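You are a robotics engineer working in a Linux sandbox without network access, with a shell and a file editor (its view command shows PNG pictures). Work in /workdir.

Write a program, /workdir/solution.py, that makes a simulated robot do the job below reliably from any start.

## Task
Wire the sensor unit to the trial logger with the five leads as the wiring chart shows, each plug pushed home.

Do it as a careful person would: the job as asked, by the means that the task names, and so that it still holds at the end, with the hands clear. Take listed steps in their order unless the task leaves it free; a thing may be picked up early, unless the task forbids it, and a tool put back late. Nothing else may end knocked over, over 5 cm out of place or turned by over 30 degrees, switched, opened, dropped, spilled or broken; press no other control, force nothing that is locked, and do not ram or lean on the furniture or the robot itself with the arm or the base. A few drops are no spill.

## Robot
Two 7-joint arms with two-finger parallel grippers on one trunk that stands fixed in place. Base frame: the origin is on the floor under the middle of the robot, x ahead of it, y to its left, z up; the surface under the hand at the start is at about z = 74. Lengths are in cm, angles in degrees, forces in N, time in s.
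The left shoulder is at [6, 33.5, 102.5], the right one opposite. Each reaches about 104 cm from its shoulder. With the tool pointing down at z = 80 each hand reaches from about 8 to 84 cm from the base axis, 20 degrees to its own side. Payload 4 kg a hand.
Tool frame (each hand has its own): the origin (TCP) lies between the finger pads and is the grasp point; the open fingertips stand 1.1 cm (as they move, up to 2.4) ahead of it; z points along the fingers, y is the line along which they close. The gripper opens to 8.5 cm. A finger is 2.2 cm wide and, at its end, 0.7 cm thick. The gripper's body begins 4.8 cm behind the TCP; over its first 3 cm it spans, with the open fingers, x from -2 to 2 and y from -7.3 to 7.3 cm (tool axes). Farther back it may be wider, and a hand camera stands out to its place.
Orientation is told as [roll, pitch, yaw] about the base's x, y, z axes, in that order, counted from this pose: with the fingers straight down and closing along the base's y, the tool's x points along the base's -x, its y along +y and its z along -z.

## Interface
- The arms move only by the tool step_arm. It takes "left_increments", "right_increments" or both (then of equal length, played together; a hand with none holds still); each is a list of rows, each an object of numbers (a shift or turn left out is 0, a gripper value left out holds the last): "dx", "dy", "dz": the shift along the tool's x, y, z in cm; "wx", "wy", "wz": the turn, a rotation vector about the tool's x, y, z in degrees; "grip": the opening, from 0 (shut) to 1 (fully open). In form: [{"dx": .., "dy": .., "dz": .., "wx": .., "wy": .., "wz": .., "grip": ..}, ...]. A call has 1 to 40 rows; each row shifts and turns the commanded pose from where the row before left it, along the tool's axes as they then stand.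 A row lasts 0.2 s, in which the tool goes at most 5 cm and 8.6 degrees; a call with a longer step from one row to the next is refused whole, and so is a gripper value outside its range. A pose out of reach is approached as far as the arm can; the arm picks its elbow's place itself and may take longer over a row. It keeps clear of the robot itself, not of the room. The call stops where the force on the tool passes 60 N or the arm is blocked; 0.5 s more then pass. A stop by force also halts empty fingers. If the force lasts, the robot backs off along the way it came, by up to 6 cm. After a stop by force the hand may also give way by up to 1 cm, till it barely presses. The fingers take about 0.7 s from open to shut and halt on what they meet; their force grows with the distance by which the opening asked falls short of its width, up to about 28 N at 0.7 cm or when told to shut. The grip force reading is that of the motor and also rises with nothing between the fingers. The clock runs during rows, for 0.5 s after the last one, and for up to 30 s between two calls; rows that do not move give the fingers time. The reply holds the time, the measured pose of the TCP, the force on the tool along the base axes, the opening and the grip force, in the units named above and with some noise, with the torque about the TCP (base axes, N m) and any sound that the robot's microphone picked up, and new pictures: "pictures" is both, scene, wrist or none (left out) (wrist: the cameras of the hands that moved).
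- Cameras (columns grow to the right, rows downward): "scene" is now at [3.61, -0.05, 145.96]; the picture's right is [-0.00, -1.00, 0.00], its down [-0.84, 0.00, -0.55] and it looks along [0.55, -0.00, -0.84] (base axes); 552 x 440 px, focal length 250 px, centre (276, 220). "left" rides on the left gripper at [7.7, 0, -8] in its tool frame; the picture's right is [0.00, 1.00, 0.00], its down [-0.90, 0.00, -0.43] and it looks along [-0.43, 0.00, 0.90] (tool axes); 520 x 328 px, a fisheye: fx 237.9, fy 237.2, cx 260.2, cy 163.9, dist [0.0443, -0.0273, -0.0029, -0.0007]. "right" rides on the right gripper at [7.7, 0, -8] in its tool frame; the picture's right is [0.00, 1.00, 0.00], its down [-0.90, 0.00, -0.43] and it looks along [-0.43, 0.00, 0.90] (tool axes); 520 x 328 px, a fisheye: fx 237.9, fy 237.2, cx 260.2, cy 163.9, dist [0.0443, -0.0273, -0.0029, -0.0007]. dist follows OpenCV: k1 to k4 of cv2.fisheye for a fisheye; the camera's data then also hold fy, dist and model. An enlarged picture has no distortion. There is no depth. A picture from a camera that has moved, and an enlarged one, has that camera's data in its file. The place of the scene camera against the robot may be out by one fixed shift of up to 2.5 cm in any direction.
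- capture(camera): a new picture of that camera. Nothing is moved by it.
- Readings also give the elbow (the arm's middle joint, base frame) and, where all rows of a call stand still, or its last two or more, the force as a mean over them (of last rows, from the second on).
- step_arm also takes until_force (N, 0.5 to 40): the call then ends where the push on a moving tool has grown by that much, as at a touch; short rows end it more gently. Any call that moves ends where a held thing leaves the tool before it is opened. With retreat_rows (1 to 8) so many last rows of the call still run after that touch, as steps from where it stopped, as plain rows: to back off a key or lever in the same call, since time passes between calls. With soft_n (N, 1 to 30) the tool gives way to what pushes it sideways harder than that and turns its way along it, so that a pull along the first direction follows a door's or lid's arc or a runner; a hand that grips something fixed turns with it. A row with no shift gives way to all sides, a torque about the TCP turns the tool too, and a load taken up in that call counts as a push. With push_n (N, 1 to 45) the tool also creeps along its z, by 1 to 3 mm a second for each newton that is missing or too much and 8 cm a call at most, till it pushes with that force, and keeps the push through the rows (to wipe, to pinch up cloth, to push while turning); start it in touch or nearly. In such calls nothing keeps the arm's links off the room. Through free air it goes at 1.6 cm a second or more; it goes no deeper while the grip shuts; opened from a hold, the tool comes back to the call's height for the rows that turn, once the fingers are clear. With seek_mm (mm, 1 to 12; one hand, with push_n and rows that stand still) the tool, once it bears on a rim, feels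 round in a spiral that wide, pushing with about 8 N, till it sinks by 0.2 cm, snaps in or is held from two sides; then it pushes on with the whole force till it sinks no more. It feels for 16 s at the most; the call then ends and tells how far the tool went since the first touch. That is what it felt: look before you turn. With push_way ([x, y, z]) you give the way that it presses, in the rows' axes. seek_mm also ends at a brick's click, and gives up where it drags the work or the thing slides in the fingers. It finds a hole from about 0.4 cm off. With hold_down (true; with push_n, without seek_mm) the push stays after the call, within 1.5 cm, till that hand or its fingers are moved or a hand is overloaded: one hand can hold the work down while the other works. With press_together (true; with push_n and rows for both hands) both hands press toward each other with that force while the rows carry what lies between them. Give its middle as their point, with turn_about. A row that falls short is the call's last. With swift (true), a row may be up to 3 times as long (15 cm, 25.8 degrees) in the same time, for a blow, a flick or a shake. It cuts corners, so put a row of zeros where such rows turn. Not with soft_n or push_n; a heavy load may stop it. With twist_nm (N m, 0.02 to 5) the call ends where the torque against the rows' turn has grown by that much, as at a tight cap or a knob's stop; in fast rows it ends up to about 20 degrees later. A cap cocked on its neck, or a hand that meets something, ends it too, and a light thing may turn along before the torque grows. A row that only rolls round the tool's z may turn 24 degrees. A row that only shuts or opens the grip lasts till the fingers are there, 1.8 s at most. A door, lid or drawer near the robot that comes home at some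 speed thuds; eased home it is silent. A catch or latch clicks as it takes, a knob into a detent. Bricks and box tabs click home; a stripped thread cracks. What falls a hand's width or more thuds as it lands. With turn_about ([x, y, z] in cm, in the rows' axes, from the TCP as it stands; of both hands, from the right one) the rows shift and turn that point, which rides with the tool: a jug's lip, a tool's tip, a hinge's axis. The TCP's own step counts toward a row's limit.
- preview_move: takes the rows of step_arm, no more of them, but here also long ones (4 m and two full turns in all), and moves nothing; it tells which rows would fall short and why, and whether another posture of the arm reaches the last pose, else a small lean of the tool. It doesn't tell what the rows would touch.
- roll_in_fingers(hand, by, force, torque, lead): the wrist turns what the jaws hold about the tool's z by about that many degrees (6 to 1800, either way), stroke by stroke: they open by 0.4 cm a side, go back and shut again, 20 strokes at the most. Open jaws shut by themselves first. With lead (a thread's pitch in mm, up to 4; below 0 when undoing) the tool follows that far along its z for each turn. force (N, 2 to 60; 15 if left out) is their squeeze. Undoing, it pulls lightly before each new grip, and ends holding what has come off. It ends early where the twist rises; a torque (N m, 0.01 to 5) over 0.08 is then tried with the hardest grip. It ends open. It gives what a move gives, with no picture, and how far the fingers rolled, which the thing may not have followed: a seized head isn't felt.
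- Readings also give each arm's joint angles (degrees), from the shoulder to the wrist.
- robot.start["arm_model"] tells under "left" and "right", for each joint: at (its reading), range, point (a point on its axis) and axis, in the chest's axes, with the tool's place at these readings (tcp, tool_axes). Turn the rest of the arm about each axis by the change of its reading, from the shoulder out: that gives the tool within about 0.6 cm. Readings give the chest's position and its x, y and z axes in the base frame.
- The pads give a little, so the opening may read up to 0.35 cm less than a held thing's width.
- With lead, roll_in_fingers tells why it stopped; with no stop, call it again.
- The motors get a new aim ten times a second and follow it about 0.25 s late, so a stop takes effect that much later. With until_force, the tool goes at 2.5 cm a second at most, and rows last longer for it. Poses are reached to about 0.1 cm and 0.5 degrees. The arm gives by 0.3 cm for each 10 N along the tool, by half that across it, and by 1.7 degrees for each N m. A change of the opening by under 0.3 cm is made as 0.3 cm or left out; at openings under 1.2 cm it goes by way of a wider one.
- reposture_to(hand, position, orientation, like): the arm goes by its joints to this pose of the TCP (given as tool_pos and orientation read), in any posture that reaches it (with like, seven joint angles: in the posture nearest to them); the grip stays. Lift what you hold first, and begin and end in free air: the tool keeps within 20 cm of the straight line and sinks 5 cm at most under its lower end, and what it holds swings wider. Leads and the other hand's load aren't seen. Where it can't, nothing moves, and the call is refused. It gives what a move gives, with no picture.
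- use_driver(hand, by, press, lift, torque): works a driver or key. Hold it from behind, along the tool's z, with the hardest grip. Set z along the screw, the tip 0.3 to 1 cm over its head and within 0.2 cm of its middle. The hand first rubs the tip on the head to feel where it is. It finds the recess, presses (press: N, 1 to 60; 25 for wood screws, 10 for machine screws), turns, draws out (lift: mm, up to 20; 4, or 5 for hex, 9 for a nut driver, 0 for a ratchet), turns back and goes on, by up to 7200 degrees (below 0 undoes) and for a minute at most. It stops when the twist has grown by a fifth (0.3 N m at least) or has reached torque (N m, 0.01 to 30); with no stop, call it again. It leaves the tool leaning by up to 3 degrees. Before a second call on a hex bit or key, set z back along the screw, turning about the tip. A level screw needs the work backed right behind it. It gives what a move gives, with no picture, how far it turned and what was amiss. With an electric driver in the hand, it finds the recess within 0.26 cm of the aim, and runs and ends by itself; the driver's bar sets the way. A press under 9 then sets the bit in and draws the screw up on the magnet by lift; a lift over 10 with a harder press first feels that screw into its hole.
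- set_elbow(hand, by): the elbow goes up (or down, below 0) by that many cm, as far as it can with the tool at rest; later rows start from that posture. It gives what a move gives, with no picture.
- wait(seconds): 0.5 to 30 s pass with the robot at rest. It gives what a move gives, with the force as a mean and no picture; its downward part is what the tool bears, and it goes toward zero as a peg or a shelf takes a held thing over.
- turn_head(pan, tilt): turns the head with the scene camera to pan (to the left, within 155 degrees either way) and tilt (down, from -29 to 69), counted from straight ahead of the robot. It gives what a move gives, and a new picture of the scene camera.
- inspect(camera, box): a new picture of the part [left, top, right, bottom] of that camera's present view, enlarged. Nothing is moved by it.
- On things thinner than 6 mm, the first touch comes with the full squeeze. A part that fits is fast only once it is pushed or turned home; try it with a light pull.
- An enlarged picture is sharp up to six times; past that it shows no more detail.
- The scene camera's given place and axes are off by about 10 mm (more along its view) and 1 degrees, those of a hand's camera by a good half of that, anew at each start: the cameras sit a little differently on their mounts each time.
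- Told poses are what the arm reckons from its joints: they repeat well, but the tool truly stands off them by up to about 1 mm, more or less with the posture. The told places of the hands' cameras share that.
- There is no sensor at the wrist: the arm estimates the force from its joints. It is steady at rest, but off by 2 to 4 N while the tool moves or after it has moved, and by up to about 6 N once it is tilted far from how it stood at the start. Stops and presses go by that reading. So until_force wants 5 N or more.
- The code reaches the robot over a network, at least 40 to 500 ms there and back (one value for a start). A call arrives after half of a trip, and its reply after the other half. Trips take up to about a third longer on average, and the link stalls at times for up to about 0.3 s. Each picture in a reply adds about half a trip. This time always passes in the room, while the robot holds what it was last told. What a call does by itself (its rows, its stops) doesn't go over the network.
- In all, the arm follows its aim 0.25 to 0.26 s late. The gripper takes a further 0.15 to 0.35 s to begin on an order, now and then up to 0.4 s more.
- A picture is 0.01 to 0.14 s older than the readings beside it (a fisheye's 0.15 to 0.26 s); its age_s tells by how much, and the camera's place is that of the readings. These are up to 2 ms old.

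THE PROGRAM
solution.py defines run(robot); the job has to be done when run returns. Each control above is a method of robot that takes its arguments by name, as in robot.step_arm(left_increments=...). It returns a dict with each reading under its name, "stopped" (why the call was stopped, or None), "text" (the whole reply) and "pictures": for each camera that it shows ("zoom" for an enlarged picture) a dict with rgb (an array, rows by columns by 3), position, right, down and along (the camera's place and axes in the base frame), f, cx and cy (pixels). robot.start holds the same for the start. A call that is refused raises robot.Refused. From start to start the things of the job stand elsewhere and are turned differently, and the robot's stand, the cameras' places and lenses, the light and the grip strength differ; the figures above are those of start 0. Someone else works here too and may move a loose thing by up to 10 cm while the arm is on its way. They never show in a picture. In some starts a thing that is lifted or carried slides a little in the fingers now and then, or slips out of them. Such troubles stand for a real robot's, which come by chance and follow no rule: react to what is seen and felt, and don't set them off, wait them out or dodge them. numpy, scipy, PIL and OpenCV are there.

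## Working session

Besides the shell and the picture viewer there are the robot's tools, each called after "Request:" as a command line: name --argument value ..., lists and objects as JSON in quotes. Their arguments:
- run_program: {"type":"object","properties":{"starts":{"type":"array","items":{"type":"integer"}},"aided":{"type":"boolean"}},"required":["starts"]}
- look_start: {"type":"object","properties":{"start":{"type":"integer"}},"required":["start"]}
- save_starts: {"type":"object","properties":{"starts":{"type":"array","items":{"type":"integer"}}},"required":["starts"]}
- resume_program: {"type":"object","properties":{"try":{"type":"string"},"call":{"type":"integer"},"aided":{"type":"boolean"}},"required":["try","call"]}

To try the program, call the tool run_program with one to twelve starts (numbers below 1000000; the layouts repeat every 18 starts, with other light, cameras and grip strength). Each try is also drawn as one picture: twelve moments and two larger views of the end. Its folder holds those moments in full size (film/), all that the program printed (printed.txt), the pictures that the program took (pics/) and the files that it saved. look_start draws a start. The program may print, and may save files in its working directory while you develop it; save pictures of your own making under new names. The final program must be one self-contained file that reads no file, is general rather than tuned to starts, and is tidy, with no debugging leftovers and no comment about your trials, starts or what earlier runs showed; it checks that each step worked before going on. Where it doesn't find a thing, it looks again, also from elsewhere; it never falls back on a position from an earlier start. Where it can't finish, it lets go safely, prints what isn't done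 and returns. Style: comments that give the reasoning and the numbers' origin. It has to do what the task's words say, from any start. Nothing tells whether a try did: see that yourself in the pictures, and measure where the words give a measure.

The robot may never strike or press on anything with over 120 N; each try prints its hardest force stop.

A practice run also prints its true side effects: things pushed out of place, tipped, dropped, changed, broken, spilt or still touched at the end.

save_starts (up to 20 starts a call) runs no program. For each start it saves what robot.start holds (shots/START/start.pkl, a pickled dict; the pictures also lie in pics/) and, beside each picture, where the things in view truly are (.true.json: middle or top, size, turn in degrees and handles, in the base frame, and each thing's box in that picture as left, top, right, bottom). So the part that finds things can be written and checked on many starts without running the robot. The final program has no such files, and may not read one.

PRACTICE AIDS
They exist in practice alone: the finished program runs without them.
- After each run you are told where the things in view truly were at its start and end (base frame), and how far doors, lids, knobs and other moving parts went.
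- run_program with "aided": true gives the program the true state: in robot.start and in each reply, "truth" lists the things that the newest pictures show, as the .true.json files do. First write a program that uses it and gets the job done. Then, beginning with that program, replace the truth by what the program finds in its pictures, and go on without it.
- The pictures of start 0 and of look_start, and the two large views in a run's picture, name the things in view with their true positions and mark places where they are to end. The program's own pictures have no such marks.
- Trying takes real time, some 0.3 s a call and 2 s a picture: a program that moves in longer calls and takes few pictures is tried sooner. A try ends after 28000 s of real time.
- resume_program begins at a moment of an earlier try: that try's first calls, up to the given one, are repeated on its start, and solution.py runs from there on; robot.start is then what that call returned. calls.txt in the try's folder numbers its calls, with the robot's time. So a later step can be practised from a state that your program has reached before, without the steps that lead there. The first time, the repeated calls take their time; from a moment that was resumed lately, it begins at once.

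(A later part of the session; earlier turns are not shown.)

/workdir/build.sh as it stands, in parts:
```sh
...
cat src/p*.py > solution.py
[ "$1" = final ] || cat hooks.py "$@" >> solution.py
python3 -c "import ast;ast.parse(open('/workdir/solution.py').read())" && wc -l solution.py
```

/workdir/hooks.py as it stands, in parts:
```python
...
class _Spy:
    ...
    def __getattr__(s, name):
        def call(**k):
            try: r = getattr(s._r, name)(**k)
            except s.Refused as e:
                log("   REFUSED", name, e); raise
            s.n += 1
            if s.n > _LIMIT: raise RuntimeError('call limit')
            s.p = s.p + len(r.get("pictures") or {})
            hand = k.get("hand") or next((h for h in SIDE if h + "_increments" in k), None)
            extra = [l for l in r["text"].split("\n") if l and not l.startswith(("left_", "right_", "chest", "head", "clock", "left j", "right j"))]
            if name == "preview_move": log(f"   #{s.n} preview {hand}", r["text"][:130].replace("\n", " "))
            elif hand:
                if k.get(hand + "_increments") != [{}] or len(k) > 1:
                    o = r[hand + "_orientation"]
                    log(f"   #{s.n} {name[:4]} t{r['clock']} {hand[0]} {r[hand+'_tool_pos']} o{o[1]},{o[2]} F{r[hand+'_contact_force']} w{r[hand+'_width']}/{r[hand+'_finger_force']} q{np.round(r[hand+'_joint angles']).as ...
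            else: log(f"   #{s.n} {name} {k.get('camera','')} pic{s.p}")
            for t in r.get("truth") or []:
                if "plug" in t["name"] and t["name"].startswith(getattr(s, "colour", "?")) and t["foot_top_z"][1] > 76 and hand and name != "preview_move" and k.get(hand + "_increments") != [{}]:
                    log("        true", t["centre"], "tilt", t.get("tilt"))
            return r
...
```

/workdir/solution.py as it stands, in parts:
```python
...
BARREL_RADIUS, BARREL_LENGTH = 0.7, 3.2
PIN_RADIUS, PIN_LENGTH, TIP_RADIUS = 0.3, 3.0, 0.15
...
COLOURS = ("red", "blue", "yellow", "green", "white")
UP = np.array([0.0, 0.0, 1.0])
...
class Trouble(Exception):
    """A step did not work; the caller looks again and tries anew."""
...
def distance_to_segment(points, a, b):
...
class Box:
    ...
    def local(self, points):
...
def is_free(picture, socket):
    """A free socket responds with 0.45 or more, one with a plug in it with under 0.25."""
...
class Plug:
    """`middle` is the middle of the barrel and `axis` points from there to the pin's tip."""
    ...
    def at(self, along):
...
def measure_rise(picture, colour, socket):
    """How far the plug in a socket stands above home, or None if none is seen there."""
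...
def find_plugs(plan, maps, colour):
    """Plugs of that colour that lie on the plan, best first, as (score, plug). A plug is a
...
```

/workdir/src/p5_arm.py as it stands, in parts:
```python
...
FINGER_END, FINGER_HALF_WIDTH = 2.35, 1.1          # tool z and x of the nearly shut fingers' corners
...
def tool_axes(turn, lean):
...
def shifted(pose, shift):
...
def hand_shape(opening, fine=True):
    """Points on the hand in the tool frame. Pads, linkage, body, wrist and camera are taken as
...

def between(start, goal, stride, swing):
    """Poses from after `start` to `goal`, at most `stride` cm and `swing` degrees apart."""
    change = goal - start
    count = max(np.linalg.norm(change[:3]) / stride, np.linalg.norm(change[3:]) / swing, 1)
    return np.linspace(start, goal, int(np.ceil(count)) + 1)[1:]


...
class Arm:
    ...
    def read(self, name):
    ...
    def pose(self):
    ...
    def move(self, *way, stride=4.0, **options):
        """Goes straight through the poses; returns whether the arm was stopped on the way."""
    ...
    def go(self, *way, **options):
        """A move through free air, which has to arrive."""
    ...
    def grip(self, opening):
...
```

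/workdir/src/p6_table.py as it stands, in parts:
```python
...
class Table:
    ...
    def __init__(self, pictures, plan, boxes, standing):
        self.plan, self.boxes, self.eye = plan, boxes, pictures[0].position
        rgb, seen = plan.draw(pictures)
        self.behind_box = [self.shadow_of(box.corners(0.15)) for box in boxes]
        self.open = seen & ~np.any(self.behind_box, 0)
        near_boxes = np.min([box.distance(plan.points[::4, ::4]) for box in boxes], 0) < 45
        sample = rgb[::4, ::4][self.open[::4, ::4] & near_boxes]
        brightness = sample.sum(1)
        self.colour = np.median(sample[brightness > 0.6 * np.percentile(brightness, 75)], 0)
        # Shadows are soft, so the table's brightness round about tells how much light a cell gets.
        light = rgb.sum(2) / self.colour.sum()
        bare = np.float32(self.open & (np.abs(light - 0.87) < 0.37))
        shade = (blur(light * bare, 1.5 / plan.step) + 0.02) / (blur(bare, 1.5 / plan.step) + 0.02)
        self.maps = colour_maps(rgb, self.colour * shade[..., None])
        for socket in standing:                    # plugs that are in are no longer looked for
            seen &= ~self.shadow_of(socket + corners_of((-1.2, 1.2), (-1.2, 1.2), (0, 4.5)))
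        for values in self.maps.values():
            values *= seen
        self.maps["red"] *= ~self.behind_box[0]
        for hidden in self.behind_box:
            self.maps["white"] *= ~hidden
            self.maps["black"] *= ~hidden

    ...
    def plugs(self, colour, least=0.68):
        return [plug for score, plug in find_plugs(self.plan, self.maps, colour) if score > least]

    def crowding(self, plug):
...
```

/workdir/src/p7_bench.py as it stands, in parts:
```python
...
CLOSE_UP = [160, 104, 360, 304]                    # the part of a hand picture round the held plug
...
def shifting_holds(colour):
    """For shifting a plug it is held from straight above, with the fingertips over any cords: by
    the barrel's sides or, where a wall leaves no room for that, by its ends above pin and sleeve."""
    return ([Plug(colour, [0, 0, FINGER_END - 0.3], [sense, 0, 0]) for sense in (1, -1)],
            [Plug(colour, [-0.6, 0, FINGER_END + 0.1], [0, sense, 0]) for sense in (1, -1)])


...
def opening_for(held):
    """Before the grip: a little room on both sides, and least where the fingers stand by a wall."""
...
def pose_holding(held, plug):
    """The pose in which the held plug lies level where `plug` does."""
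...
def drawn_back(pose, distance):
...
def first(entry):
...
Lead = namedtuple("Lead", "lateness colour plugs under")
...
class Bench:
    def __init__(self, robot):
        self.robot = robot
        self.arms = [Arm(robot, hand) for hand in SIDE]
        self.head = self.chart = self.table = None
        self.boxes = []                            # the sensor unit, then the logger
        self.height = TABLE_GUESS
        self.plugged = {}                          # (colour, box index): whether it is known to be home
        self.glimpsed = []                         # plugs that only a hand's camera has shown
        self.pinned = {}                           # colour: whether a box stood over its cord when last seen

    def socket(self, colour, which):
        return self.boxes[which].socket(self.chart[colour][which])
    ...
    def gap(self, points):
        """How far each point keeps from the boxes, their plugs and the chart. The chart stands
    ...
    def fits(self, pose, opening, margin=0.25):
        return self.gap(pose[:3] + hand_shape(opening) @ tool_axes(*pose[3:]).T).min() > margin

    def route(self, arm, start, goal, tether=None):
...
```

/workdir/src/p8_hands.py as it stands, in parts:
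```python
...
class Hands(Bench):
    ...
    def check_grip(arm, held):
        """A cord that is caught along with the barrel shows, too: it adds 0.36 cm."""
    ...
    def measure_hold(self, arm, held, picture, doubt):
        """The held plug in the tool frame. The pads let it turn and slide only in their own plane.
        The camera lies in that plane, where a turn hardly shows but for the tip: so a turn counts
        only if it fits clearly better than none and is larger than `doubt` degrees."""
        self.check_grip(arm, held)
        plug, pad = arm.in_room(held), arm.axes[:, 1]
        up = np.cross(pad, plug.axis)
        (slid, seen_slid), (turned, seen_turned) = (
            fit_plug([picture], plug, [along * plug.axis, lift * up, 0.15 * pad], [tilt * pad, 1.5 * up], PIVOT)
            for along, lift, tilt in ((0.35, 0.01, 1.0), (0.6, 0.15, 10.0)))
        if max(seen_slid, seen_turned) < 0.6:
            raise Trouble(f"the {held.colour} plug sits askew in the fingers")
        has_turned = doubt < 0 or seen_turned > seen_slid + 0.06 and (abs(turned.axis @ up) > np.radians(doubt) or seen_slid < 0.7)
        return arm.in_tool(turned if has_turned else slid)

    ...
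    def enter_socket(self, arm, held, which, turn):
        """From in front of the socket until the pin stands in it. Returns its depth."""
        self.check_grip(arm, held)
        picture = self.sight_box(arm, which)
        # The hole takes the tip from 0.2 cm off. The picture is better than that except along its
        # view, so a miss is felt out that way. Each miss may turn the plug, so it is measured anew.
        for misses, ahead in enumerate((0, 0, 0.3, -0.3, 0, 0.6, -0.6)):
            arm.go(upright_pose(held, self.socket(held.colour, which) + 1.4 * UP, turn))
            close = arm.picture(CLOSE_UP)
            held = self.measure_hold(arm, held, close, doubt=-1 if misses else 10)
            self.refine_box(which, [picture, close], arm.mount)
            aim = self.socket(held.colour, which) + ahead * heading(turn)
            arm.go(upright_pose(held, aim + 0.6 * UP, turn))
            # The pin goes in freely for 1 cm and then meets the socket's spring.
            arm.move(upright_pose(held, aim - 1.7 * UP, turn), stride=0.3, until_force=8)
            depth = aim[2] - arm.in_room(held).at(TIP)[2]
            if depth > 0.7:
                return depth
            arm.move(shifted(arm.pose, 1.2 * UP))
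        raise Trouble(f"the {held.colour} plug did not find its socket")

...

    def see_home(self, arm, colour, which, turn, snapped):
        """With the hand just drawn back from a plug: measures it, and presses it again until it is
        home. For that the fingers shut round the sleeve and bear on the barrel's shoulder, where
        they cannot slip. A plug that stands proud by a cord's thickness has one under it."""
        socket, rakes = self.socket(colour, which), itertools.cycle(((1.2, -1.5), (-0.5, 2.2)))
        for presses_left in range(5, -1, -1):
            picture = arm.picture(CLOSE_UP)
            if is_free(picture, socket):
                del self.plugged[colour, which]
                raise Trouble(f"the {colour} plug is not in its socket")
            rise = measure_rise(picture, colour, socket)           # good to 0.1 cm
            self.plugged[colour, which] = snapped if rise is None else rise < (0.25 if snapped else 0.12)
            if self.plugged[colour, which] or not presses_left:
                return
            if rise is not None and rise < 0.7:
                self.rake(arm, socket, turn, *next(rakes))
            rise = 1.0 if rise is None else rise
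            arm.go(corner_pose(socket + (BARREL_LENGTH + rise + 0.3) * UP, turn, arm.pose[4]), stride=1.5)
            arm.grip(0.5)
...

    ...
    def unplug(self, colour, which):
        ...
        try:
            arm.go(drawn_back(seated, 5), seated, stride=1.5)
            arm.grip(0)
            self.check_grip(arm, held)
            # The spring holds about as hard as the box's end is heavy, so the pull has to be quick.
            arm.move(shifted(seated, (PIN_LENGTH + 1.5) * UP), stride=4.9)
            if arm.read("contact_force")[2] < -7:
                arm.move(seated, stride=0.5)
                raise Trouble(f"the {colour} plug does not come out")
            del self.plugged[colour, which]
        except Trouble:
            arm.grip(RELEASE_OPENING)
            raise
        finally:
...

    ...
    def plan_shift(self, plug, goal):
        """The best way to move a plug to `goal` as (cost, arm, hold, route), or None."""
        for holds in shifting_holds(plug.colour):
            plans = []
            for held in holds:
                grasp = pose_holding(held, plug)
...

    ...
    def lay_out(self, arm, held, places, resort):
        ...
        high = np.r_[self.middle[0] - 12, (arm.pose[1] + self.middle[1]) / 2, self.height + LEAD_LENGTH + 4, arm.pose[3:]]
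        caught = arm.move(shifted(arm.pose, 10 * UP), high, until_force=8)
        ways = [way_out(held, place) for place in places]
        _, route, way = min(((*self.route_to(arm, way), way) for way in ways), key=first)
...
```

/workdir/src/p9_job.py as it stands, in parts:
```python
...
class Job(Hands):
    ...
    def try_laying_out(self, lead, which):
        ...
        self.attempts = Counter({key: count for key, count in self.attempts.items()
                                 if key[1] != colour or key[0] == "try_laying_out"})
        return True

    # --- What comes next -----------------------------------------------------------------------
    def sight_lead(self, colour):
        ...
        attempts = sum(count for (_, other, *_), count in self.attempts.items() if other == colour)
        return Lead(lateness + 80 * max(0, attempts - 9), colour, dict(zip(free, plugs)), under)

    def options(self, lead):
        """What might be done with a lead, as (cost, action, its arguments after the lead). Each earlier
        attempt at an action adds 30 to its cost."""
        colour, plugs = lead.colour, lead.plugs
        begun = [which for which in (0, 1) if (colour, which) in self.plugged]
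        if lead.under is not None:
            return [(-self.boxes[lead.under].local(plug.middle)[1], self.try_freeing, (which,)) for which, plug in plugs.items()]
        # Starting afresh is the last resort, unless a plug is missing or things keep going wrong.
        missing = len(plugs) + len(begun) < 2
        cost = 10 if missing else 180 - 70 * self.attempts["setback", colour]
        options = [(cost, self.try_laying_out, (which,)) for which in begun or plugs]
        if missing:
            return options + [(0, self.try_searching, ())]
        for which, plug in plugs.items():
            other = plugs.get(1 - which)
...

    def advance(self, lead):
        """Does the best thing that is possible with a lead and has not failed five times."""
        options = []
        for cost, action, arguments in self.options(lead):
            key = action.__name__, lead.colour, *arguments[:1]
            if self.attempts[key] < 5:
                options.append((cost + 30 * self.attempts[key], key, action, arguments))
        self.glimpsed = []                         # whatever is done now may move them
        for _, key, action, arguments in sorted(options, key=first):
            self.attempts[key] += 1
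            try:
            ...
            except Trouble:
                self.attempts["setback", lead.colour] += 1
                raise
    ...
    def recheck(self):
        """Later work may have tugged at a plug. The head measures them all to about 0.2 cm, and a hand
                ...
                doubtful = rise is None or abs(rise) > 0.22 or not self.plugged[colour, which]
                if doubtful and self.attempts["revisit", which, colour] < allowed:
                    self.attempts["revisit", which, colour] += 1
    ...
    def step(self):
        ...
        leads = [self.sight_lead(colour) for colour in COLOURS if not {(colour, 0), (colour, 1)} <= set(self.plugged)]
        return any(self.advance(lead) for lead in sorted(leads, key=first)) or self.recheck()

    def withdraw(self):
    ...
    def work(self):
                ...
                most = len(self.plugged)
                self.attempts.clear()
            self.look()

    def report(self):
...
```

View /workdir/v/a.png

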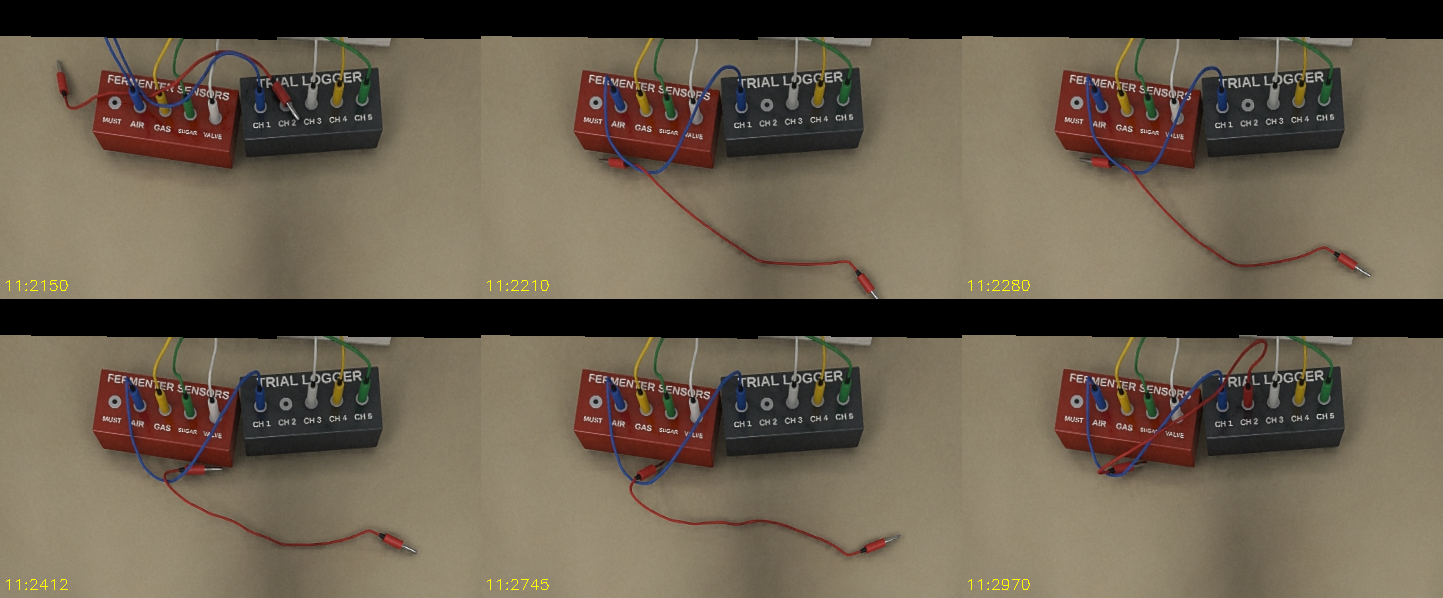

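```bash
cd /workdir && python3 - <<'E'
import re
def sub(path, old, new):
    s=open(path).read(); assert s.count(old)==1,(path,old,s.count(old)); open(path,'w').write(s.replace(old,new))
sub('src/p7_bench.py', '''    """For shifting a plug it is held from straight above, with the fingertips over any cords: by
    the barrel's sides or, where a wall leaves no room for that, by its ends above pin and sleeve."""
    return ([Plug(colour, [0, 0, FINGER_END - 0.3], [sense, 0, 0]) for sense in (1, -1)],
            [Plug(colour, [-0.6, 0, FINGER_END + 0.1], [0, sense, 0]) for sense in (1, -1)])
''','''    """For shifting a plug it is held from straight above, with the fingertips over any cords. The
    holds come in groups: by the barrel's sides, by the sides of one half of it, and, where a wall
    or another plug leaves no room for these, by its ends above pin and sleeve."""
    return [[Plug(colour, [x, 0, FINGER_END - 0.3], [sense, 0, 0]) for sense in (1, -1) for x in shifts]
            for shifts in ((0,), (1.3, -1.3))] + [[Plug(colour, [-0.6, 0, FINGER_END + 0.1], [0, sense, 0])
                                                   for sense in (1, -1)]]
''')
sub('src/p7_bench.py', '''        self.pinned = {}                           # colour: whether a box stood over its cord when last seen
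''','''        self.pinned = {}                           # colour: whether a box stood over its cord when last seen
        self.setbacks = Counter()                  # by colour, since a plug last went in
''')
sub('src/p7_bench.py', '''        return self.gap(pose[:3] + hand_shape(opening) @ tool_axes(*pose[3:]).T).min() > margin
''','''        return self.gap(hand_at(pose, opening)).min() > margin
''')
sub('src/p5_arm.py', '''def between(start, goal''','''def hand_at(pose, opening):
    return pose[:3] + hand_shape(opening) @ tool_axes(*pose[3:]).T


def between(start, goal''')
sub('src/p6_table.py', '''        self.plan, self.boxes, self.eye = plan, boxes, pictures[0].position
''','''        self.plan, self.boxes, self.eye, self.found = plan, boxes, pictures[0].position, {}
''')
sub('src/p6_table.py', '''        return [plug for score, plug in find_plugs(self.plan, self.maps, colour) if score > least]
''','''        if colour not in self.found:
            self.found[colour] = find_plugs(self.plan, self.maps, colour)
        return [plug for score, plug in self.found[colour] if score > least]

    def is_clear(self, points, colour):
        """Whether the points keep off the barrels of all leads but one."""
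        return all(distance_to_segment(points, plug.at(-1), plug.at(1)).min() > BARREL_RADIUS + 0.1
                   for other in COLOURS if other != colour for plug in self.plugs(other))
''')
sub('src/p8_hands.py', '''        only if it fits clearly better than none and is larger than `doubt` degrees."""''',
'''        only if it fits clearly better than none and is larger than `doubt` degrees. After a knock
        a turn is to be expected; `doubt` is then None, and it counts in any case."""''')
sub('src/p8_hands.py', '''        has_turned = doubt < 0 or seen_turned > seen_slid + 0.06 and (abs(turned.axis @ up) > np.radians(doubt) or seen_slid < 0.7)
''','''        has_turned = doubt is None or (seen_turned > seen_slid + 0.06
                                       and (abs(turned.axis @ up) > np.radians(doubt) or seen_slid < 0.7))
''')
sub('src/p8_hands.py','doubt=-1 if misses else 10','doubt=None if misses else 10')
sub('src/p8_hands.py','''    def see_home(self, arm, colour, which, turn, snapped):''','''    def sight_socket(self, arm, colour, which):
        """A close picture of a plug that ought to be in its socket."""
        picture = arm.picture(CLOSE_UP)
        if is_free(picture, self.socket(colour, which)):
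            del self.plugged[colour, which]
            raise Trouble(f"the {colour} plug is not in its socket")
        return picture

    def see_home(self, arm, colour, which, turn, snapped):''')
sub('src/p8_hands.py','''            picture = arm.picture(CLOSE_UP)
            if is_free(picture, socket):
                del self.plugged[colour, which]
                raise Trouble(f"the {colour} plug is not in its socket")
            rise = measure_rise(picture, colour, socket)           # good to 0.1 cm
''','''            rise = measure_rise(self.sight_socket(arm, colour, which), colour, socket)     # good to 0.1 cm
''')
sub('src/p8_hands.py','''            arm.go(drawn_back(seated, 5), seated, stride=1.5)
            arm.grip(0)
            self.check_grip(arm, held)
            # The spring holds about as hard as the box's end is heavy, so the pull has to be quick.
            arm.move(shifted(seated, (PIN_LENGTH + 1.5) * UP), stride=4.9)
            if arm.read("contact_force")[2] < -7:
                arm.move(seated, stride=0.5)
                raise Trouble(f"the {colour} plug does not come out")
            del self.plugged[colour, which]
''','''            arm.go(drawn_back(seated, 5))
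            self.sight_socket(arm, colour, which)
            arm.go(seated, stride=1.5)
            arm.grip(0)
            self.check_grip(arm, held)
            # The spring holds about as hard as the box is heavy, 13 N, so the pull has to be quick.
            # If the box comes along all the same, it is eased down again.
            for _ in range(4):
                arm.move(shifted(seated, (PIN_LENGTH + 1.5) * UP), stride=4.9)
                if arm.read("contact_force")[2] > -7:
                    break
                arm.move(seated, stride=0.5, until_force=20)
            else:
                raise Trouble(f"the {colour} plug does not come out")
            del self.plugged[colour, which]
''')
sub('src/p8_hands.py','''        """The best way to move a plug to `goal` as (cost, arm, hold, route), or None."""
        for holds in shifting_holds(plug.colour):
            plans = []
''','''        """The best way to move a plug to `goal` as (cost, arm, hold, route), or None. Holds that miss
        the other plugs are preferred, and after each setback the next group of them comes first."""
        def is_clear(held):
            return self.table.is_clear(hand_at(pose_holding(held, plug), opening_for(held)), plug.colour)

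        groups = shifting_holds(plug.colour)
        groups = [list(filter(is_clear, holds)) for holds in groups if any(map(is_clear, holds))] or groups
        start = self.setbacks[plug.colour] % len(groups)
        for holds in groups[start:] + groups[:start]:
            plans = []
''')
sub('src/p8_hands.py','''        caught = arm.move(shifted(arm.pose, 10 * UP), high, until_force=8)
''','''        arm.move(shifted(arm.pose, 10 * UP), high, until_force=8)      # or as high as the arm reaches
        caught = "force" in (arm.reply["stopped"] or "")
''')
sub('src/p9_job.py','''                                 if key[1] != colour or key[0] == "try_laying_out"})
        return True
''','''                                 if key[1] != colour or key[0] == "try_laying_out"})
        del self.setbacks[colour]
        return True
''')
sub('src/p9_job.py','''        return Lead(lateness + 80 * max(0, attempts - 9), colour, dict(zip(free, plugs)), under)

    def options(self, lead):
        """What might be done with a lead, as (cost, action, its arguments after the lead). Each earlier
        attempt at an action adds 30 to its cost."""
        colour, plugs = lead.colour, lead.plugs
        begun = [which for which in (0, 1) if (colour, which) in self.plugged]
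        if lead.under is not None:
            return [(-self.boxes[lead.under].local(plug.middle)[1], self.try_freeing, (which,)) for which, plug in plugs.items()]
        # Starting afresh is the last resort, unless a plug is missing or things keep going wrong.
        missing = len(plugs) + len(begun) < 2
        cost = 10 if missing else 180 - 70 * self.attempts["setback", colour]
        options = [(cost, self.try_laying_out, (which,)) for which in begun or plugs]
        if missing:
            return options + [(0, self.try_searching, ())]
        for which''','''        lateness += 40 * self.setbacks[colour] + 80 * max(0, attempts - 9)
        return Lead(lateness, colour, dict(zip(free, plugs)), under)

    def fresh_starts(self, lead):
        """The last resort for a lead, in the form of `options`."""
        begun = [which for colour, which in self.plugged if colour == lead.colour]
        return [(10, self.try_laying_out, (which,)) for which in begun or lead.plugs]

    def options(self, lead):
        """What might be done with a lead, as (cost, action, its arguments after the lead). Each earlier
        attempt at an action adds 30 to its cost."""
        colour, plugs, options = lead.colour, lead.plugs, []
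        if lead.under is not None:
            return [(-self.boxes[lead.under].local(plug.middle)[1], self.try_freeing, (which,))
                    for which, plug in plugs.items()]
        if any(which not in plugs and (colour, which) not in self.plugged for which in (0, 1)):
            return [(0, self.try_searching, ())] + self.fresh_starts(lead)
        for which''')
sub('src/p9_job.py','''    def advance(self, lead):
        """Does the best thing that is possible with a lead and has not failed five times."""
        options = []
        for cost, action, arguments in self.options(lead):
            key = action.__name__, lead.colour, *arguments[:1]
            if self.attempts[key] < 5:
                options.append((cost + 30 * self.attempts[key], key, action, arguments))
        self.glimpsed = []                         # whatever is done now may move them
        for _, key, action, arguments in sorted(options, key=first):
''','''    def advance(self, lead, options):
        """Does the best of the options that is possible and has not been tried five times."""
        left = []
        for cost, action, arguments in options:
            key = action.__name__, lead.colour, *arguments[:1]
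            if self.attempts[key] < 5:
                left.append((cost + 30 * self.attempts[key], key, action, arguments))
        self.glimpsed = []                         # whatever is done now may move them
        for _, key, action, arguments in sorted(left, key=first):
''')
sub('src/p9_job.py','''self.attempts["setback", lead.colour] += 1''','''self.setbacks[lead.colour] += 1''')
s=open('src/p9_job.py').read().replace('self.attempts["revisit", which, colour]','self.attempts["revisit", colour, which]'); open('src/p9_job.py','w').write(s)
sub('src/p9_job.py','''        return any(self.advance(lead) for lead in sorted(leads, key=first)) or self.recheck()
''','''        return any(self.advance(lead, choices(lead)) for choices in (self.options, self.fresh_starts)
                   for lead in sorted(leads, key=first)) or self.recheck()
''')
sub('src/p9_job.py','''                self.attempts.clear()
''','''                self.attempts.clear()
                self.setbacks.clear()
''')
sub('hooks.py','''            if name == "preview_move"''','''            if r.get("stopped"): extra.insert(0, "[S:" + str(r["stopped"])[-60:] + "]")
            if name == "preview_move"''')
E
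./build.sh x_drop.py && python3 -m pyflakes solution.py 2>&1 | head
```

```text
1994 solution.py
python3.13: No module named pyflakes
```

Request:
run_program --starts '[4,11,13,2,1,10,16,5]' --aided true

```text
start 4: the program ran to its end; ended at 1278 s after 664 calls; force stops 0; side effects: none; picture: runs/029_start4/film.png
truly, at the start (base frame, cm): red lead middle [47.8, -1.4, 74.4]; red plug middle [52.8, 22.9, 74.7], turned 168.0 degrees; red plug middle [44.3, -25.9, 74.7], turned -8.0 degrees; blue lead middle [59.3, 12.9, 74.3]; blue plug middle [59.3, 37.8, 74.7], turned 179.0 degrees; blue plug middle [59.3, -12.0, 74.7], turned 0.0 degrees; yellow lead middle [40.7, 7.3, 74.3]; yellow plug middle [41.5, 32.1, 74.7], turned 178.0 degrees; yellow plug middle [39.9, -17.6, 74.7], turned -1.0 degrees; green lead middle [53.3, 9.3, 74.3]; green plug middle [55.6, 33.8, 74.7], turned -6.0 degrees; green plug middle [49.8, -15.2, 74.7], turned 175.0 degrees; white lead middle [50.1, 1.6, 74.4]; white plug middle [45.7, 26.1, 74.7], turned -173.0 degrees; white plug middle [56.1, -22.5, 74.7], turned 20.0 degrees; sensor unit middle [69.9, 22.3, 76.4], turned -85.0 degrees
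truly, at the end (base frame, cm): red lead middle [71.6, 14.5, 82.9]; red plug middle [69.2, 30.7, 80.2], turned -3.0 degrees; red plug middle [68.3, -0.8, 79.5], turned -102.0 degrees; blue lead middle [70.2, 20.4, 84.6]; blue plug middle [69.5, 26.7, 79.4], turned 32.0 degrees; blue plug middle [70.2, 5.4, 79.4], turned -177.0 degrees; yellow lead middle [74.7, 9.8, 87.5]; yellow plug middle [69.9, 22.8, 79.4], turned 31.0 degrees; yellow plug middle [69.7, -6.6, 79.4], turned -174.0 degrees; green lead middle [74.6, 3.1, 88.4]; green plug middle [70.2, 18.8, 79.4], turned 6.0 degrees; green plug middle [69.6, -10.6, 79.4], turned 128.0 degrees; white lead middle [77.4, 8.6, 86.6]; white plug middle [70.6, 14.8, 79.4], turned 16.0 degrees; white plug middle [69.9, -2.6, 79.4], turned -168.0 degrees
Setback: the red plug is not in the fingers.
Setback: the red plug is not in the fingers.
Setback: the red plug does not come out.
Setback: the red plug is not in its socket.
Setback: the blue plug is not in the fingers.
Not done: the red lead is not in the sensor unit.
Not done: the red lead is not in the trial logger.

start 11: the program ran to its end; ended at 1097 s after 616 calls; force stops 0; side effects: none; picture: runs/029_start11/film.png
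truly, at the start (base frame, cm): red lead middle [42.1, -5.2, 74.3]; red plug middle [36.1, 18.6, 74.7], turned -167.0 degrees; red plug middle [41.4, -29.6, 74.7], turned -14.0 degrees; blue lead middle [47.0, 9.8, 74.3]; blue plug middle [46.5, 34.7, 74.7], turned -179.0 degrees; blue plug middle [47.6, -15.1, 74.7], turned 2.0 degrees; yellow lead middle [30.8, 8.3, 74.3]; yellow plug middle [35.6, 32.2, 74.7], turned 177.0 degrees; yellow plug middle [25.3, -15.5, 74.7], turned -4.0 degrees; green lead middle [41.1, 3.5, 74.4]; green plug middle [39.8, 26.7, 74.7], turned 26.0 degrees; green plug middle [38.1, -20.6, 74.7], turned -176.0 degrees; white lead middle [29.7, 6.7, 74.4]; white plug middle [30.6, 31.0, 74.7], turned 158.0 degrees; white plug middle [29.4, -17.9, 74.7], turned -13.0 degrees; trial logger middle [56.5, -6.8, 76.4], turned -85.0 degrees
truly, at the end (base frame, cm): red lead middle [56.3, 11.2, 83.9]; red plug middle [56.5, 25.6, 79.4], turned -53.0 degrees; red plug middle [56.1, -2.8, 79.4], turned -176.0 degrees; blue lead middle [56.5, 10.3, 84.2]; blue plug middle [55.8, 1.1, 79.4], turned -22.0 degrees; blue plug middle [56.0, 21.6, 79.4], turned 115.0 degrees; yellow lead middle [60.5, 2.8, 89.4]; yellow plug middle [55.6, 17.6, 79.4], turned 12.0 degrees; yellow plug middle [56.8, -10.8, 79.4], turned 160.0 degrees; green lead middle [60.9, -0.5, 88.9]; green plug middle [55.1, 13.7, 79.4], turned -4.0 degrees; green plug middle [57.1, -14.8, 79.4], turned 169.0 degrees; white lead middle [62.7, 1.2, 88.1]; white plug middle [54.6, 9.7, 79.4], turned -15.0 degrees; white plug middle [56.5, -6.8, 79.4], turned -173.0 degrees
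Setback: the yellow plug is not in the fingers.
Setback: the yellow plug is not in the fingers.
Setback: the fingers came down on something.
Setback: the fingers came down on something.
Setback: the blue plug is not in the fingers.

start 13: the program ran to its end; ended at 1420 s after 703 calls; force stops 0; side effects: none; picture: runs/029_start13/film.png
truly, at the start (base frame, cm): red lead middle [47.1, 0.1, 74.3]; red plug middle [45.1, 24.9, 74.7], turned -176.0 degrees; red plug middle [49.1, -24.7, 74.7], turned 5.0 degrees; blue lead middle [56.2, 9.2, 74.3]; blue plug middle [55.7, 34.2, 74.7], turned 1.0 degrees; blue plug middle [55.8, -15.7, 74.7], turned 178.0 degrees; yellow lead middle [35.0, 16.5, 74.3]; yellow plug middle [34.6, 41.4, 74.7], turned -180.0 degrees; yellow plug middle [35.5, -8.3, 74.7], turned 1.0 degrees; green lead middle [54.6, 0.2, 74.3]; green plug middle [49.9, 24.6, 74.7], turned -169.0 degrees; green plug middle [59.5, -24.2, 74.7], turned 12.0 degrees; white lead middle [40.4, 16.7, 74.3]; white plug middle [40.5, 41.5, 74.7], turned 179.0 degrees; white plug middle [40.3, -8.2, 74.7], turned 0.0 degrees; sensor unit middle [65.8, 22.6, 76.4], turned -84.0 degrees
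truly, at the end (base frame, cm): red lead middle [68.6, 17.2, 89.4]; red plug middle [65.0, 30.6, 79.4], turned 33.0 degrees; red plug middle [65.0, 1.5, 79.4], turned 178.0 degrees; blue lead middle [72.2, 14.4, 85.2]; blue plug middle [65.4, 26.6, 79.4], turned -3.0 degrees; blue plug middle [65.0, 5.5, 79.4], turned 154.0 degrees; yellow lead middle [71.1, 7.5, 85.7]; yellow plug middle [65.9, 22.6, 79.4], turned -1.0 degrees; yellow plug middle [65.0, -6.5, 79.4], turned -165.0 degrees; green lead middle [65.6, 1.4, 86.8]; green plug middle [66.3, 18.6, 79.4], turned -17.0 degrees; green plug middle [65.0, -10.5, 79.4], turned 133.0 degrees; white lead middle [71.2, 2.2, 88.3]; white plug middle [66.7, 14.7, 79.4], turned 30.0 degrees; white plug middle [65.0, -2.5, 79.4], turned 90.0 degrees
Setback: the white plug is not in the fingers.
Setback: the white plug is not in the fingers.
Setback: the green plug is not in the fingers.
Setback: the green lead could not be laid out anew.
Setback: the green lead could not be laid out anew.

start 2: the program ran to its end; ended at 1523 s after 828 calls; force stops 0; side effects: none; picture: runs/029_start2/film.png
truly, at the start (base frame, cm): red lead middle [40.8, 10.3, 74.3]; red plug middle [40.0, 35.1, 74.7], turned -179.0 degrees; red plug middle [41.6, -14.6, 74.7], turned 2.0 degrees; blue lead middle [53.5, 11.5, 74.3]; blue plug middle [55.0, 36.4, 74.7], turned 176.0 degrees; blue plug middle [52.1, -13.3, 74.7], turned -3.0 degrees; yellow lead middle [31.5, 9.5, 74.3]; yellow plug middle [30.5, 34.4, 74.7], turned -178.0 degrees; yellow plug middle [32.4, -15.4, 74.7], turned 3.0 degrees; green lead middle [48.3, -1.5, 74.3]; green plug middle [44.9, 23.2, 74.7], turned -173.0 degrees; green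 plug middle [51.7, -26.1, 74.7], turned 8.0 degrees; white lead middle [35.6, -4.8, 74.3]; white plug middle [34.5, 20.0, 74.7], turned -178.0 degrees; white plug middle [36.8, -29.7, 74.7], turned 3.0 degrees; trial logger middle [64.4, -6.8, 76.4], turned -81.0 degrees
truly, at the end (base frame, cm): red lead middle [60.1, 11.1, 81.4]; red plug middle [60.2, 26.2, 79.4], turned 49.0 degrees; red plug middle [63.9, -3.5, 79.4], turned -157.0 degrees; blue lead middle [66.4, 9.6, 83.3]; blue plug middle [60.0, 22.2, 79.4], turned 0.0 degrees; blue plug middle [63.2, 0.5, 79.4], turned 162.0 degrees; yellow lead middle [67.9, 4.7, 82.7]; yellow plug middle [59.9, 18.2, 79.4], turned -11.0 degrees; yellow plug middle [65.3, -11.3, 79.4], turned -130.0 degrees; green lead middle [65.1, 1.6, 84.4]; green plug middle [66.0, -15.3, 79.4], turned -168.0 degrees; white lead middle [61.5, 5.5, 84.0]; white plug middle [64.6, -7.4, 79.4], turned 6.0 degrees; white plug middle [59.5, 10.2, 79.4], turned 167.0 degrees
Setback: the white plug is not in the fingers.
Setback: the green plug is not in the fingers.
Setback: the green plug does not come out.
Setback: the box did not tip.
Setback: the white plug is not in the fingers.

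start 1: the program ran to its end; ended at 1684 s after 819 calls; force stops 0; side effects: lg yellow lead b on the floor; picture: runs/029_start1/film.png
truly, at the start (base frame, cm): red lead middle [36.3, -16.6, 74.3]; red plug middle [36.3, 8.3, 74.7], turned 179.0 degrees; red plug middle [36.3, -41.5, 74.7], turned 0.0 degrees; blue lead middle [46.5, -7.6, 74.3]; blue plug middle [45.8, 16.2, 74.7], turned 17.0 degrees; blue plug middle [47.3, -31.1, 74.7], turned -157.0 degrees; yellow lead middle [26.7, -13.4, 74.3]; yellow plug middle [28.0, 11.4, 74.7], turned 177.0 degrees; yellow plug middle [25.5, -38.3, 74.7], turned -2.0 degrees; green lead middle [45.2, 1.2, 74.4]; green plug middle [42.0, 25.9, 74.7], turned -173.0 degrees; green plug middle [48.5, -23.4, 74.7], turned 8.0 degrees; white lead middle [33.3, -5.8, 74.3]; white plug middle [32.7, 18.9, 74.7], turned 3.0 degrees; white plug middle [27.4, -29.5, 74.8], turned 136.0 degrees; sensor unit middle [56.0, 8.2, 76.4], turned -97.0 degrees
truly, at the end (base frame, cm): red lead middle [66.2, 1.7, 86.3]; red plug middle [57.0, 16.4, 79.4], turned -63.0 degrees; red plug middle [65.1, -13.4, 79.4], turned 151.0 degrees; blue lead middle [65.1, 1.7, 82.6]; blue plug middle [56.7, 12.4, 79.4], turned 134.0 degrees; blue plug middle [67.3, -10.0, 79.4], turned -10.0 degrees; green lead middle [59.3, -11.9, 83.1]; green plug middle [56.0, 4.5, 79.4], turned -61.0 degrees; green plug middle [58.5, -23.4, 79.4], turned 139.0 degrees; white lead middle [66.2, -8.8, 84.0]; white plug middle [55.6, 0.5, 79.4], turned 2.0 degrees; white plug middle [62.9, -16.7, 79.4], turned 120.0 degrees
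Setback: the yellow plug is not in the fingers.
Setback: the green plug is not in the fingers.
Setback: the green plug is no longer there.
Setback: the blue plug is not in the fingers.
Setback: the blue plug does not come out.
Setback: the blue plug is not in its socket.
Setback: the blue lead could not be laid out anew.
Not done: the yellow lead is not in the sensor unit.
Not done: the yellow lead is not in the trial logger.

start 10: the program ran to its end; ended at 1081 s after 578 calls; force stops 0; side effects: none; picture: runs/029_start10/film.png
truly, at the start (base frame, cm): red lead middle [53.6, -12.0, 74.4]; red plug middle [46.9, 11.8, 74.7], turned 12.0 degrees; red plug middle [57.1, -36.6, 74.7], turned -175.0 degrees; blue lead middle [51.1, -10.1, 74.3]; blue plug middle [57.2, 13.6, 74.7], turned 169.0 degrees; blue plug middle [47.8, -33.9, 74.7], turned 8.0 degrees; yellow lead middle [36.0, -10.8, 74.3]; yellow plug middle [34.5, 14.1, 74.7], turned -177.0 degrees; yellow plug middle [37.6, -35.6, 74.7], turned 4.0 degrees; green lead middle [50.0, 2.2, 74.5]; green plug middle [54.3, 26.3, 74.7], turned -5.0 degrees; green plug middle [51.4, -21.4, 74.7], turned -148.0 degrees; white lead middle [44.2, 5.8, 74.3]; white plug middle [44.1, 30.7, 74.7], turned 180.0 degrees; white plug middle [44.3, -19.1, 74.7], turned 1.0 degrees; trial logger middle [68.2, -13.0, 76.4], turned -94.0 degrees
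truly, at the end (base frame, cm): red lead middle [74.7, 3.9, 87.3]; red plug middle [71.4, 20.1, 79.4], turned -139.0 degrees; red plug middle [68.4, -9.0, 79.4], turned 170.0 degrees; blue lead middle [75.7, 4.5, 88.3]; blue plug middle [68.7, -5.0, 79.4], turned -68.0 degrees; blue plug middle [70.3, 16.3, 79.4], turned -158.0 degrees; yellow lead middle [74.4, -2.3, 86.7]; yellow plug middle [69.2, 12.4, 79.4], turned 26.0 degrees; yellow plug middle [67.9, -17.0, 79.4], turned -175.0 degrees; green lead middle [73.2, -6.8, 87.6]; green plug middle [68.1, 8.6, 79.4], turned -5.0 degrees; green plug middle [67.7, -21.0, 79.4], turned 149.0 degrees; white lead middle [75.1, -3.0, 86.3]; white plug middle [67.0, 4.7, 79.4], turned -16.0 degrees; white plug middle [68.2, -13.0, 79.4], turned 131.0 degrees
Setback: the white plug is not in the fingers.
Setback: the white plug is not in the fingers.
Setback: the blue plug is not in the fingers.

start 16: the program ran to its end; ended at 1071 s after 603 calls; force stops 0; side effects: none; picture: runs/029_start16/film.png
truly, at the start (base frame, cm): red lead middle [46.7, -4.5, 74.3]; red plug middle [44.2, 20.3, 74.7], turned -175.0 degrees; red plug middle [49.3, -29.2, 74.7], turned 6.0 degrees; blue lead middle [55.6, 5.4, 74.3]; blue plug middle [56.7, 30.3, 74.7], turned 177.0 degrees; blue plug middle [54.6, -19.5, 74.7], turned -2.0 degrees; yellow lead middle [34.2, 7.3, 74.3]; yellow plug middle [34.4, 32.2, 74.7], turned 179.0 degrees; yellow plug middle [34.0, -17.6, 74.7], turned 0.0 degrees; green lead middle [50.4, 6.5, 74.3]; green plug middle [50.8, 31.4, 74.7], turned 179.0 degrees; green plug middle [50.1, -18.4, 74.7], turned 0.0 degrees; white lead middle [38.7, -0.1, 74.3]; white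 plug middle [39.7, 24.8, 74.7], turned 177.0 degrees; white plug middle [37.8, -25.0, 74.7], turned -2.0 degrees; trial logger middle [65.6, -8.6, 76.4], turned -77.0 degrees
truly, at the end (base frame, cm): red lead middle [66.4, 11.0, 81.7]; red plug middle [65.1, 25.1, 79.4], turned 21.0 degrees; red plug middle [64.7, -4.7, 79.4], turned -163.0 degrees; blue lead middle [66.3, 6.7, 84.1]; blue plug middle [65.4, 21.1, 79.4], turned 10.0 degrees; blue plug middle [63.8, -0.8, 79.4], turned 149.0 degrees; yellow lead middle [71.8, 1.9, 86.1]; yellow plug middle [65.7, 17.1, 79.4], turned -2.0 degrees; yellow plug middle [66.4, -12.5, 79.4], turned -175.0 degrees; green lead middle [72.3, -1.3, 86.3]; green plug middle [66.0, 13.1, 79.5], turned 15.0 degrees; green plug middle [67.3, -16.4, 79.4], turned 150.0 degrees; white lead middle [70.3, 2.6, 81.8]; white plug middle [66.3, 9.2, 79.4], turned -37.0 degrees; white plug middle [65.6, -8.6, 79.4], turned -51.0 degrees
Setback: the white plug is not in the fingers.
Setback: the white plug is not in the fingers.
Setback: the blue plug is not in the fingers.

start 5: the program ran to its end; ended at 1148 s after 654 calls; force stops 0; side effects: none; picture: runs/029_start5/film.png
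truly, at the start (base frame, cm): red lead middle [36.1, 11.9, 74.3]; red plug middle [34.8, 36.7, 74.7], turned 4.0 degrees; red plug middle [36.1, -13.0, 74.7], turned 5.0 degrees; blue lead middle [45.0, 14.1, 74.3]; blue plug middle [44.5, 39.0, 74.7], turned -179.0 degrees; blue plug middle [45.5, -10.8, 74.7], turned 2.0 degrees; yellow lead middle [26.6, 3.1, 74.3]; yellow plug middle [27.1, 28.0, 74.7], turned 178.0 degrees; yellow plug middle [26.1, -21.8, 74.7], turned -1.0 degrees; green lead middle [48.3, 5.0, 74.3]; green plug middle [47.5, 29.8, 74.7], turned -179.0 degrees; green plug middle [49.1, -19.9, 74.7], turned 2.0 degrees; white lead middle [34.0, 0.6, 74.3]; white plug middle [34.2, 25.5, 74.7], turned 179.0 degrees; white plug middle [33.9, -24.3, 74.7], turned 0.0 degrees; trial logger middle [56.4, -2.8, 76.4], turned -88.0 degrees
truly, at the end (base frame, cm): red lead middle [58.8, 17.7, 89.6]; red plug middle [56.7, 31.1, 79.4], turned -5.0 degrees; red plug middle [56.2, 1.2, 79.4], turned -151.0 degrees; blue lead middle [62.9, 14.8, 87.8]; blue plug middle [56.4, 27.1, 79.4], turned -12.0 degrees; blue plug middle [56.1, 5.2, 79.4], turned 160.0 degrees; yellow lead middle [61.2, 9.4, 87.6]; yellow plug middle [56.0, 23.1, 79.4], turned 41.0 degrees; yellow plug middle [56.5, -6.8, 79.4], turned -170.0 degrees; green lead middle [56.4, 2.2, 83.4]; green plug middle [55.6, 19.2, 79.4], turned -7.0 degrees; green plug middle [56.6, -10.8, 79.4], turned 148.0 degrees; white lead middle [56.1, 11.7, 83.5]; white plug middle [55.3, 15.2, 79.4], turned 21.0 degrees; white plug middle [56.3, -2.8, 79.4], turned 173.0 degrees; sensor unit middle [56.0, 23.1, 76.4], turned -95.0 degrees
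Setback: the white plug is not in the fingers.
Setback: the green plug is not in the fingers.
Setback: the red plug is not in the fingers.
```

```bash
cd /workdir && for s in 4 1 2 11 13 10 16 5; do f=runs/029_start$s/log.txt; for n in $(grep -n ">> unplug" $f | cut -d: -f1); do echo "== $s:$n $(sed -n ${n}p $f)"; awk -v n=$n 'NR>n && /= reach_socket/{p=1} NR>n && />> leave_socket/{exit} p && /step/' $f | tail -n +3 | sed -E 's/^ +#[0-9]+ step t[0-9.]+ . //; s/ q\[[^]]*\]//; s/ o[^ ]*//; s/\[S:.*left the tool.*/LEFT/; s/\[S:[^]]*\]/STOP/; s/stopped in row[^|]*//; s/ w[0-9.\/]+//' | tr '\n' ';' | cut -c1-520; echo; done; done; python3 summ.py 029_start13 029_start1/ | grep -o "LAY_OUT@[0-9]* .\{0,70\}"
```

```text
== 4:830 >> unplug [red 0]
[67.37,30.03,82.33] F[-1.0,1.3,1.3] ;[67.11,29.96,86.2] F[0.8,-1.3,-14.0] ;[67.79,30.81,83.28] F[-0.7,5.6,-7.4] ;[67.18,29.36,86.51] F[0.1,0.2,-13.4] ;[67.52,30.75,83.17] F[-3.7,7.2,0.3] ;[67.22,29.6,86.0] F[0.5,2.7,-11.5] ;[67.59,30.35,83.46] F[-4.8,7.4,4.4] ;[67.21,29.59,85.76] F[-0.7,-1.4,-10.3] ;[67.45,30.42,83.77] F[-2.8,2.0,-7.9] STOP | ;[67.4,30.36,83.6] F[-2.6,2.0,0.8] ;

== 4:938 >> unplug [red 0]

== 1:729 >> unplug [green 0]
[53.79,4.49,82.3] F[0.5,-4.0,1.8] ;[53.64,4.47,86.58] F[1.3,-2.1,-15.0] ;[53.82,4.54,85.97] F[1.0,-3.1,1.9] STOP | heard: pop | ;[53.88,4.46,86.31] F[2.5,-2.4,1.2] ;

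== 1:1190 >> unplug [blue 1]
[55.79,-9.13,82.24] F[-2.5,-1.7,-0.6] ;[55.57,-9.05,86.32] F[-2.3,-3.5,-14.1] ;[56.33,-8.58,82.98] F[-0.9,4.4,-6.7] ;[55.34,-9.63,86.37] F[-1.8,-3.7,-12.6] ;[56.07,-8.78,83.12] F[-2.7,3.9,-0.2] ;[55.54,-9.42,85.81] F[-2.4,-3.4,-13.5] ;[56.05,-8.7,83.45] F[-5.0,6.4,1.9] ;[55.47,-9.41,85.75] F[-1.0,-3.0,-11.8] ;[56.08,-8.67,83.74] F[-2.9,0.7,-8.2] STOP | ;[56.09,-8.71,83.84] F[-2.4,-1.6,0.5] ;

== 1:1770 >> unplug [blue 0]
[54.78,11.43,82.25] F[0.0,-3.2,4.0] ;[54.52,11.34,86.33] F[2.8,-1.8,-14.0] ;[54.84,11.47,85.43] F[2.9,-2.1,1.2] STOP | heard: pop | ;[54.82,11.45,86.71] F[1.8,-3.9,1.7] ;

== 2:872 >> unplug [green 1]
[63.75,-14.94,82.41] F[-2.3,0.9,-0.1] ;[63.63,-15.0,86.55] F[-1.8,2.9,-15.4] ;[64.27,-15.56,82.81] F[-0.2,-4.2,-7.6] ;[63.48,-14.42,86.58] F[-0.3,1.6,-12.4] ;[64.08,-15.65,83.22] F[-2.4,-4.9,0.3] ;[63.57,-14.6,86.08] F[-1.5,-0.3,-10.3] ;[64.0,-15.47,83.5] F[-4.3,-5.8,6.3] ;[63.58,-14.71,85.7] F[0.1,-1.4,-10.7] ;[64.05,-15.34,83.74] F[-2.4,-2.2,-7.5] STOP | ;[64.04,-15.31,83.85] F[-0.8,0.6,0.0] ;

LAY_OUT@1303 [lay_out the green lead could not be laid out anew@1312] LOOK_CLOSER@1
LAY_OUT@1374 [lay_out the green lead could not be laid out anew@1383] LOOK_CLOSER@1
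LAY_OUT@1491 green0L40c123@1513 green1L50c100@1585 r-0.30 REVISIT@1694 r0.16 r-0.31
```

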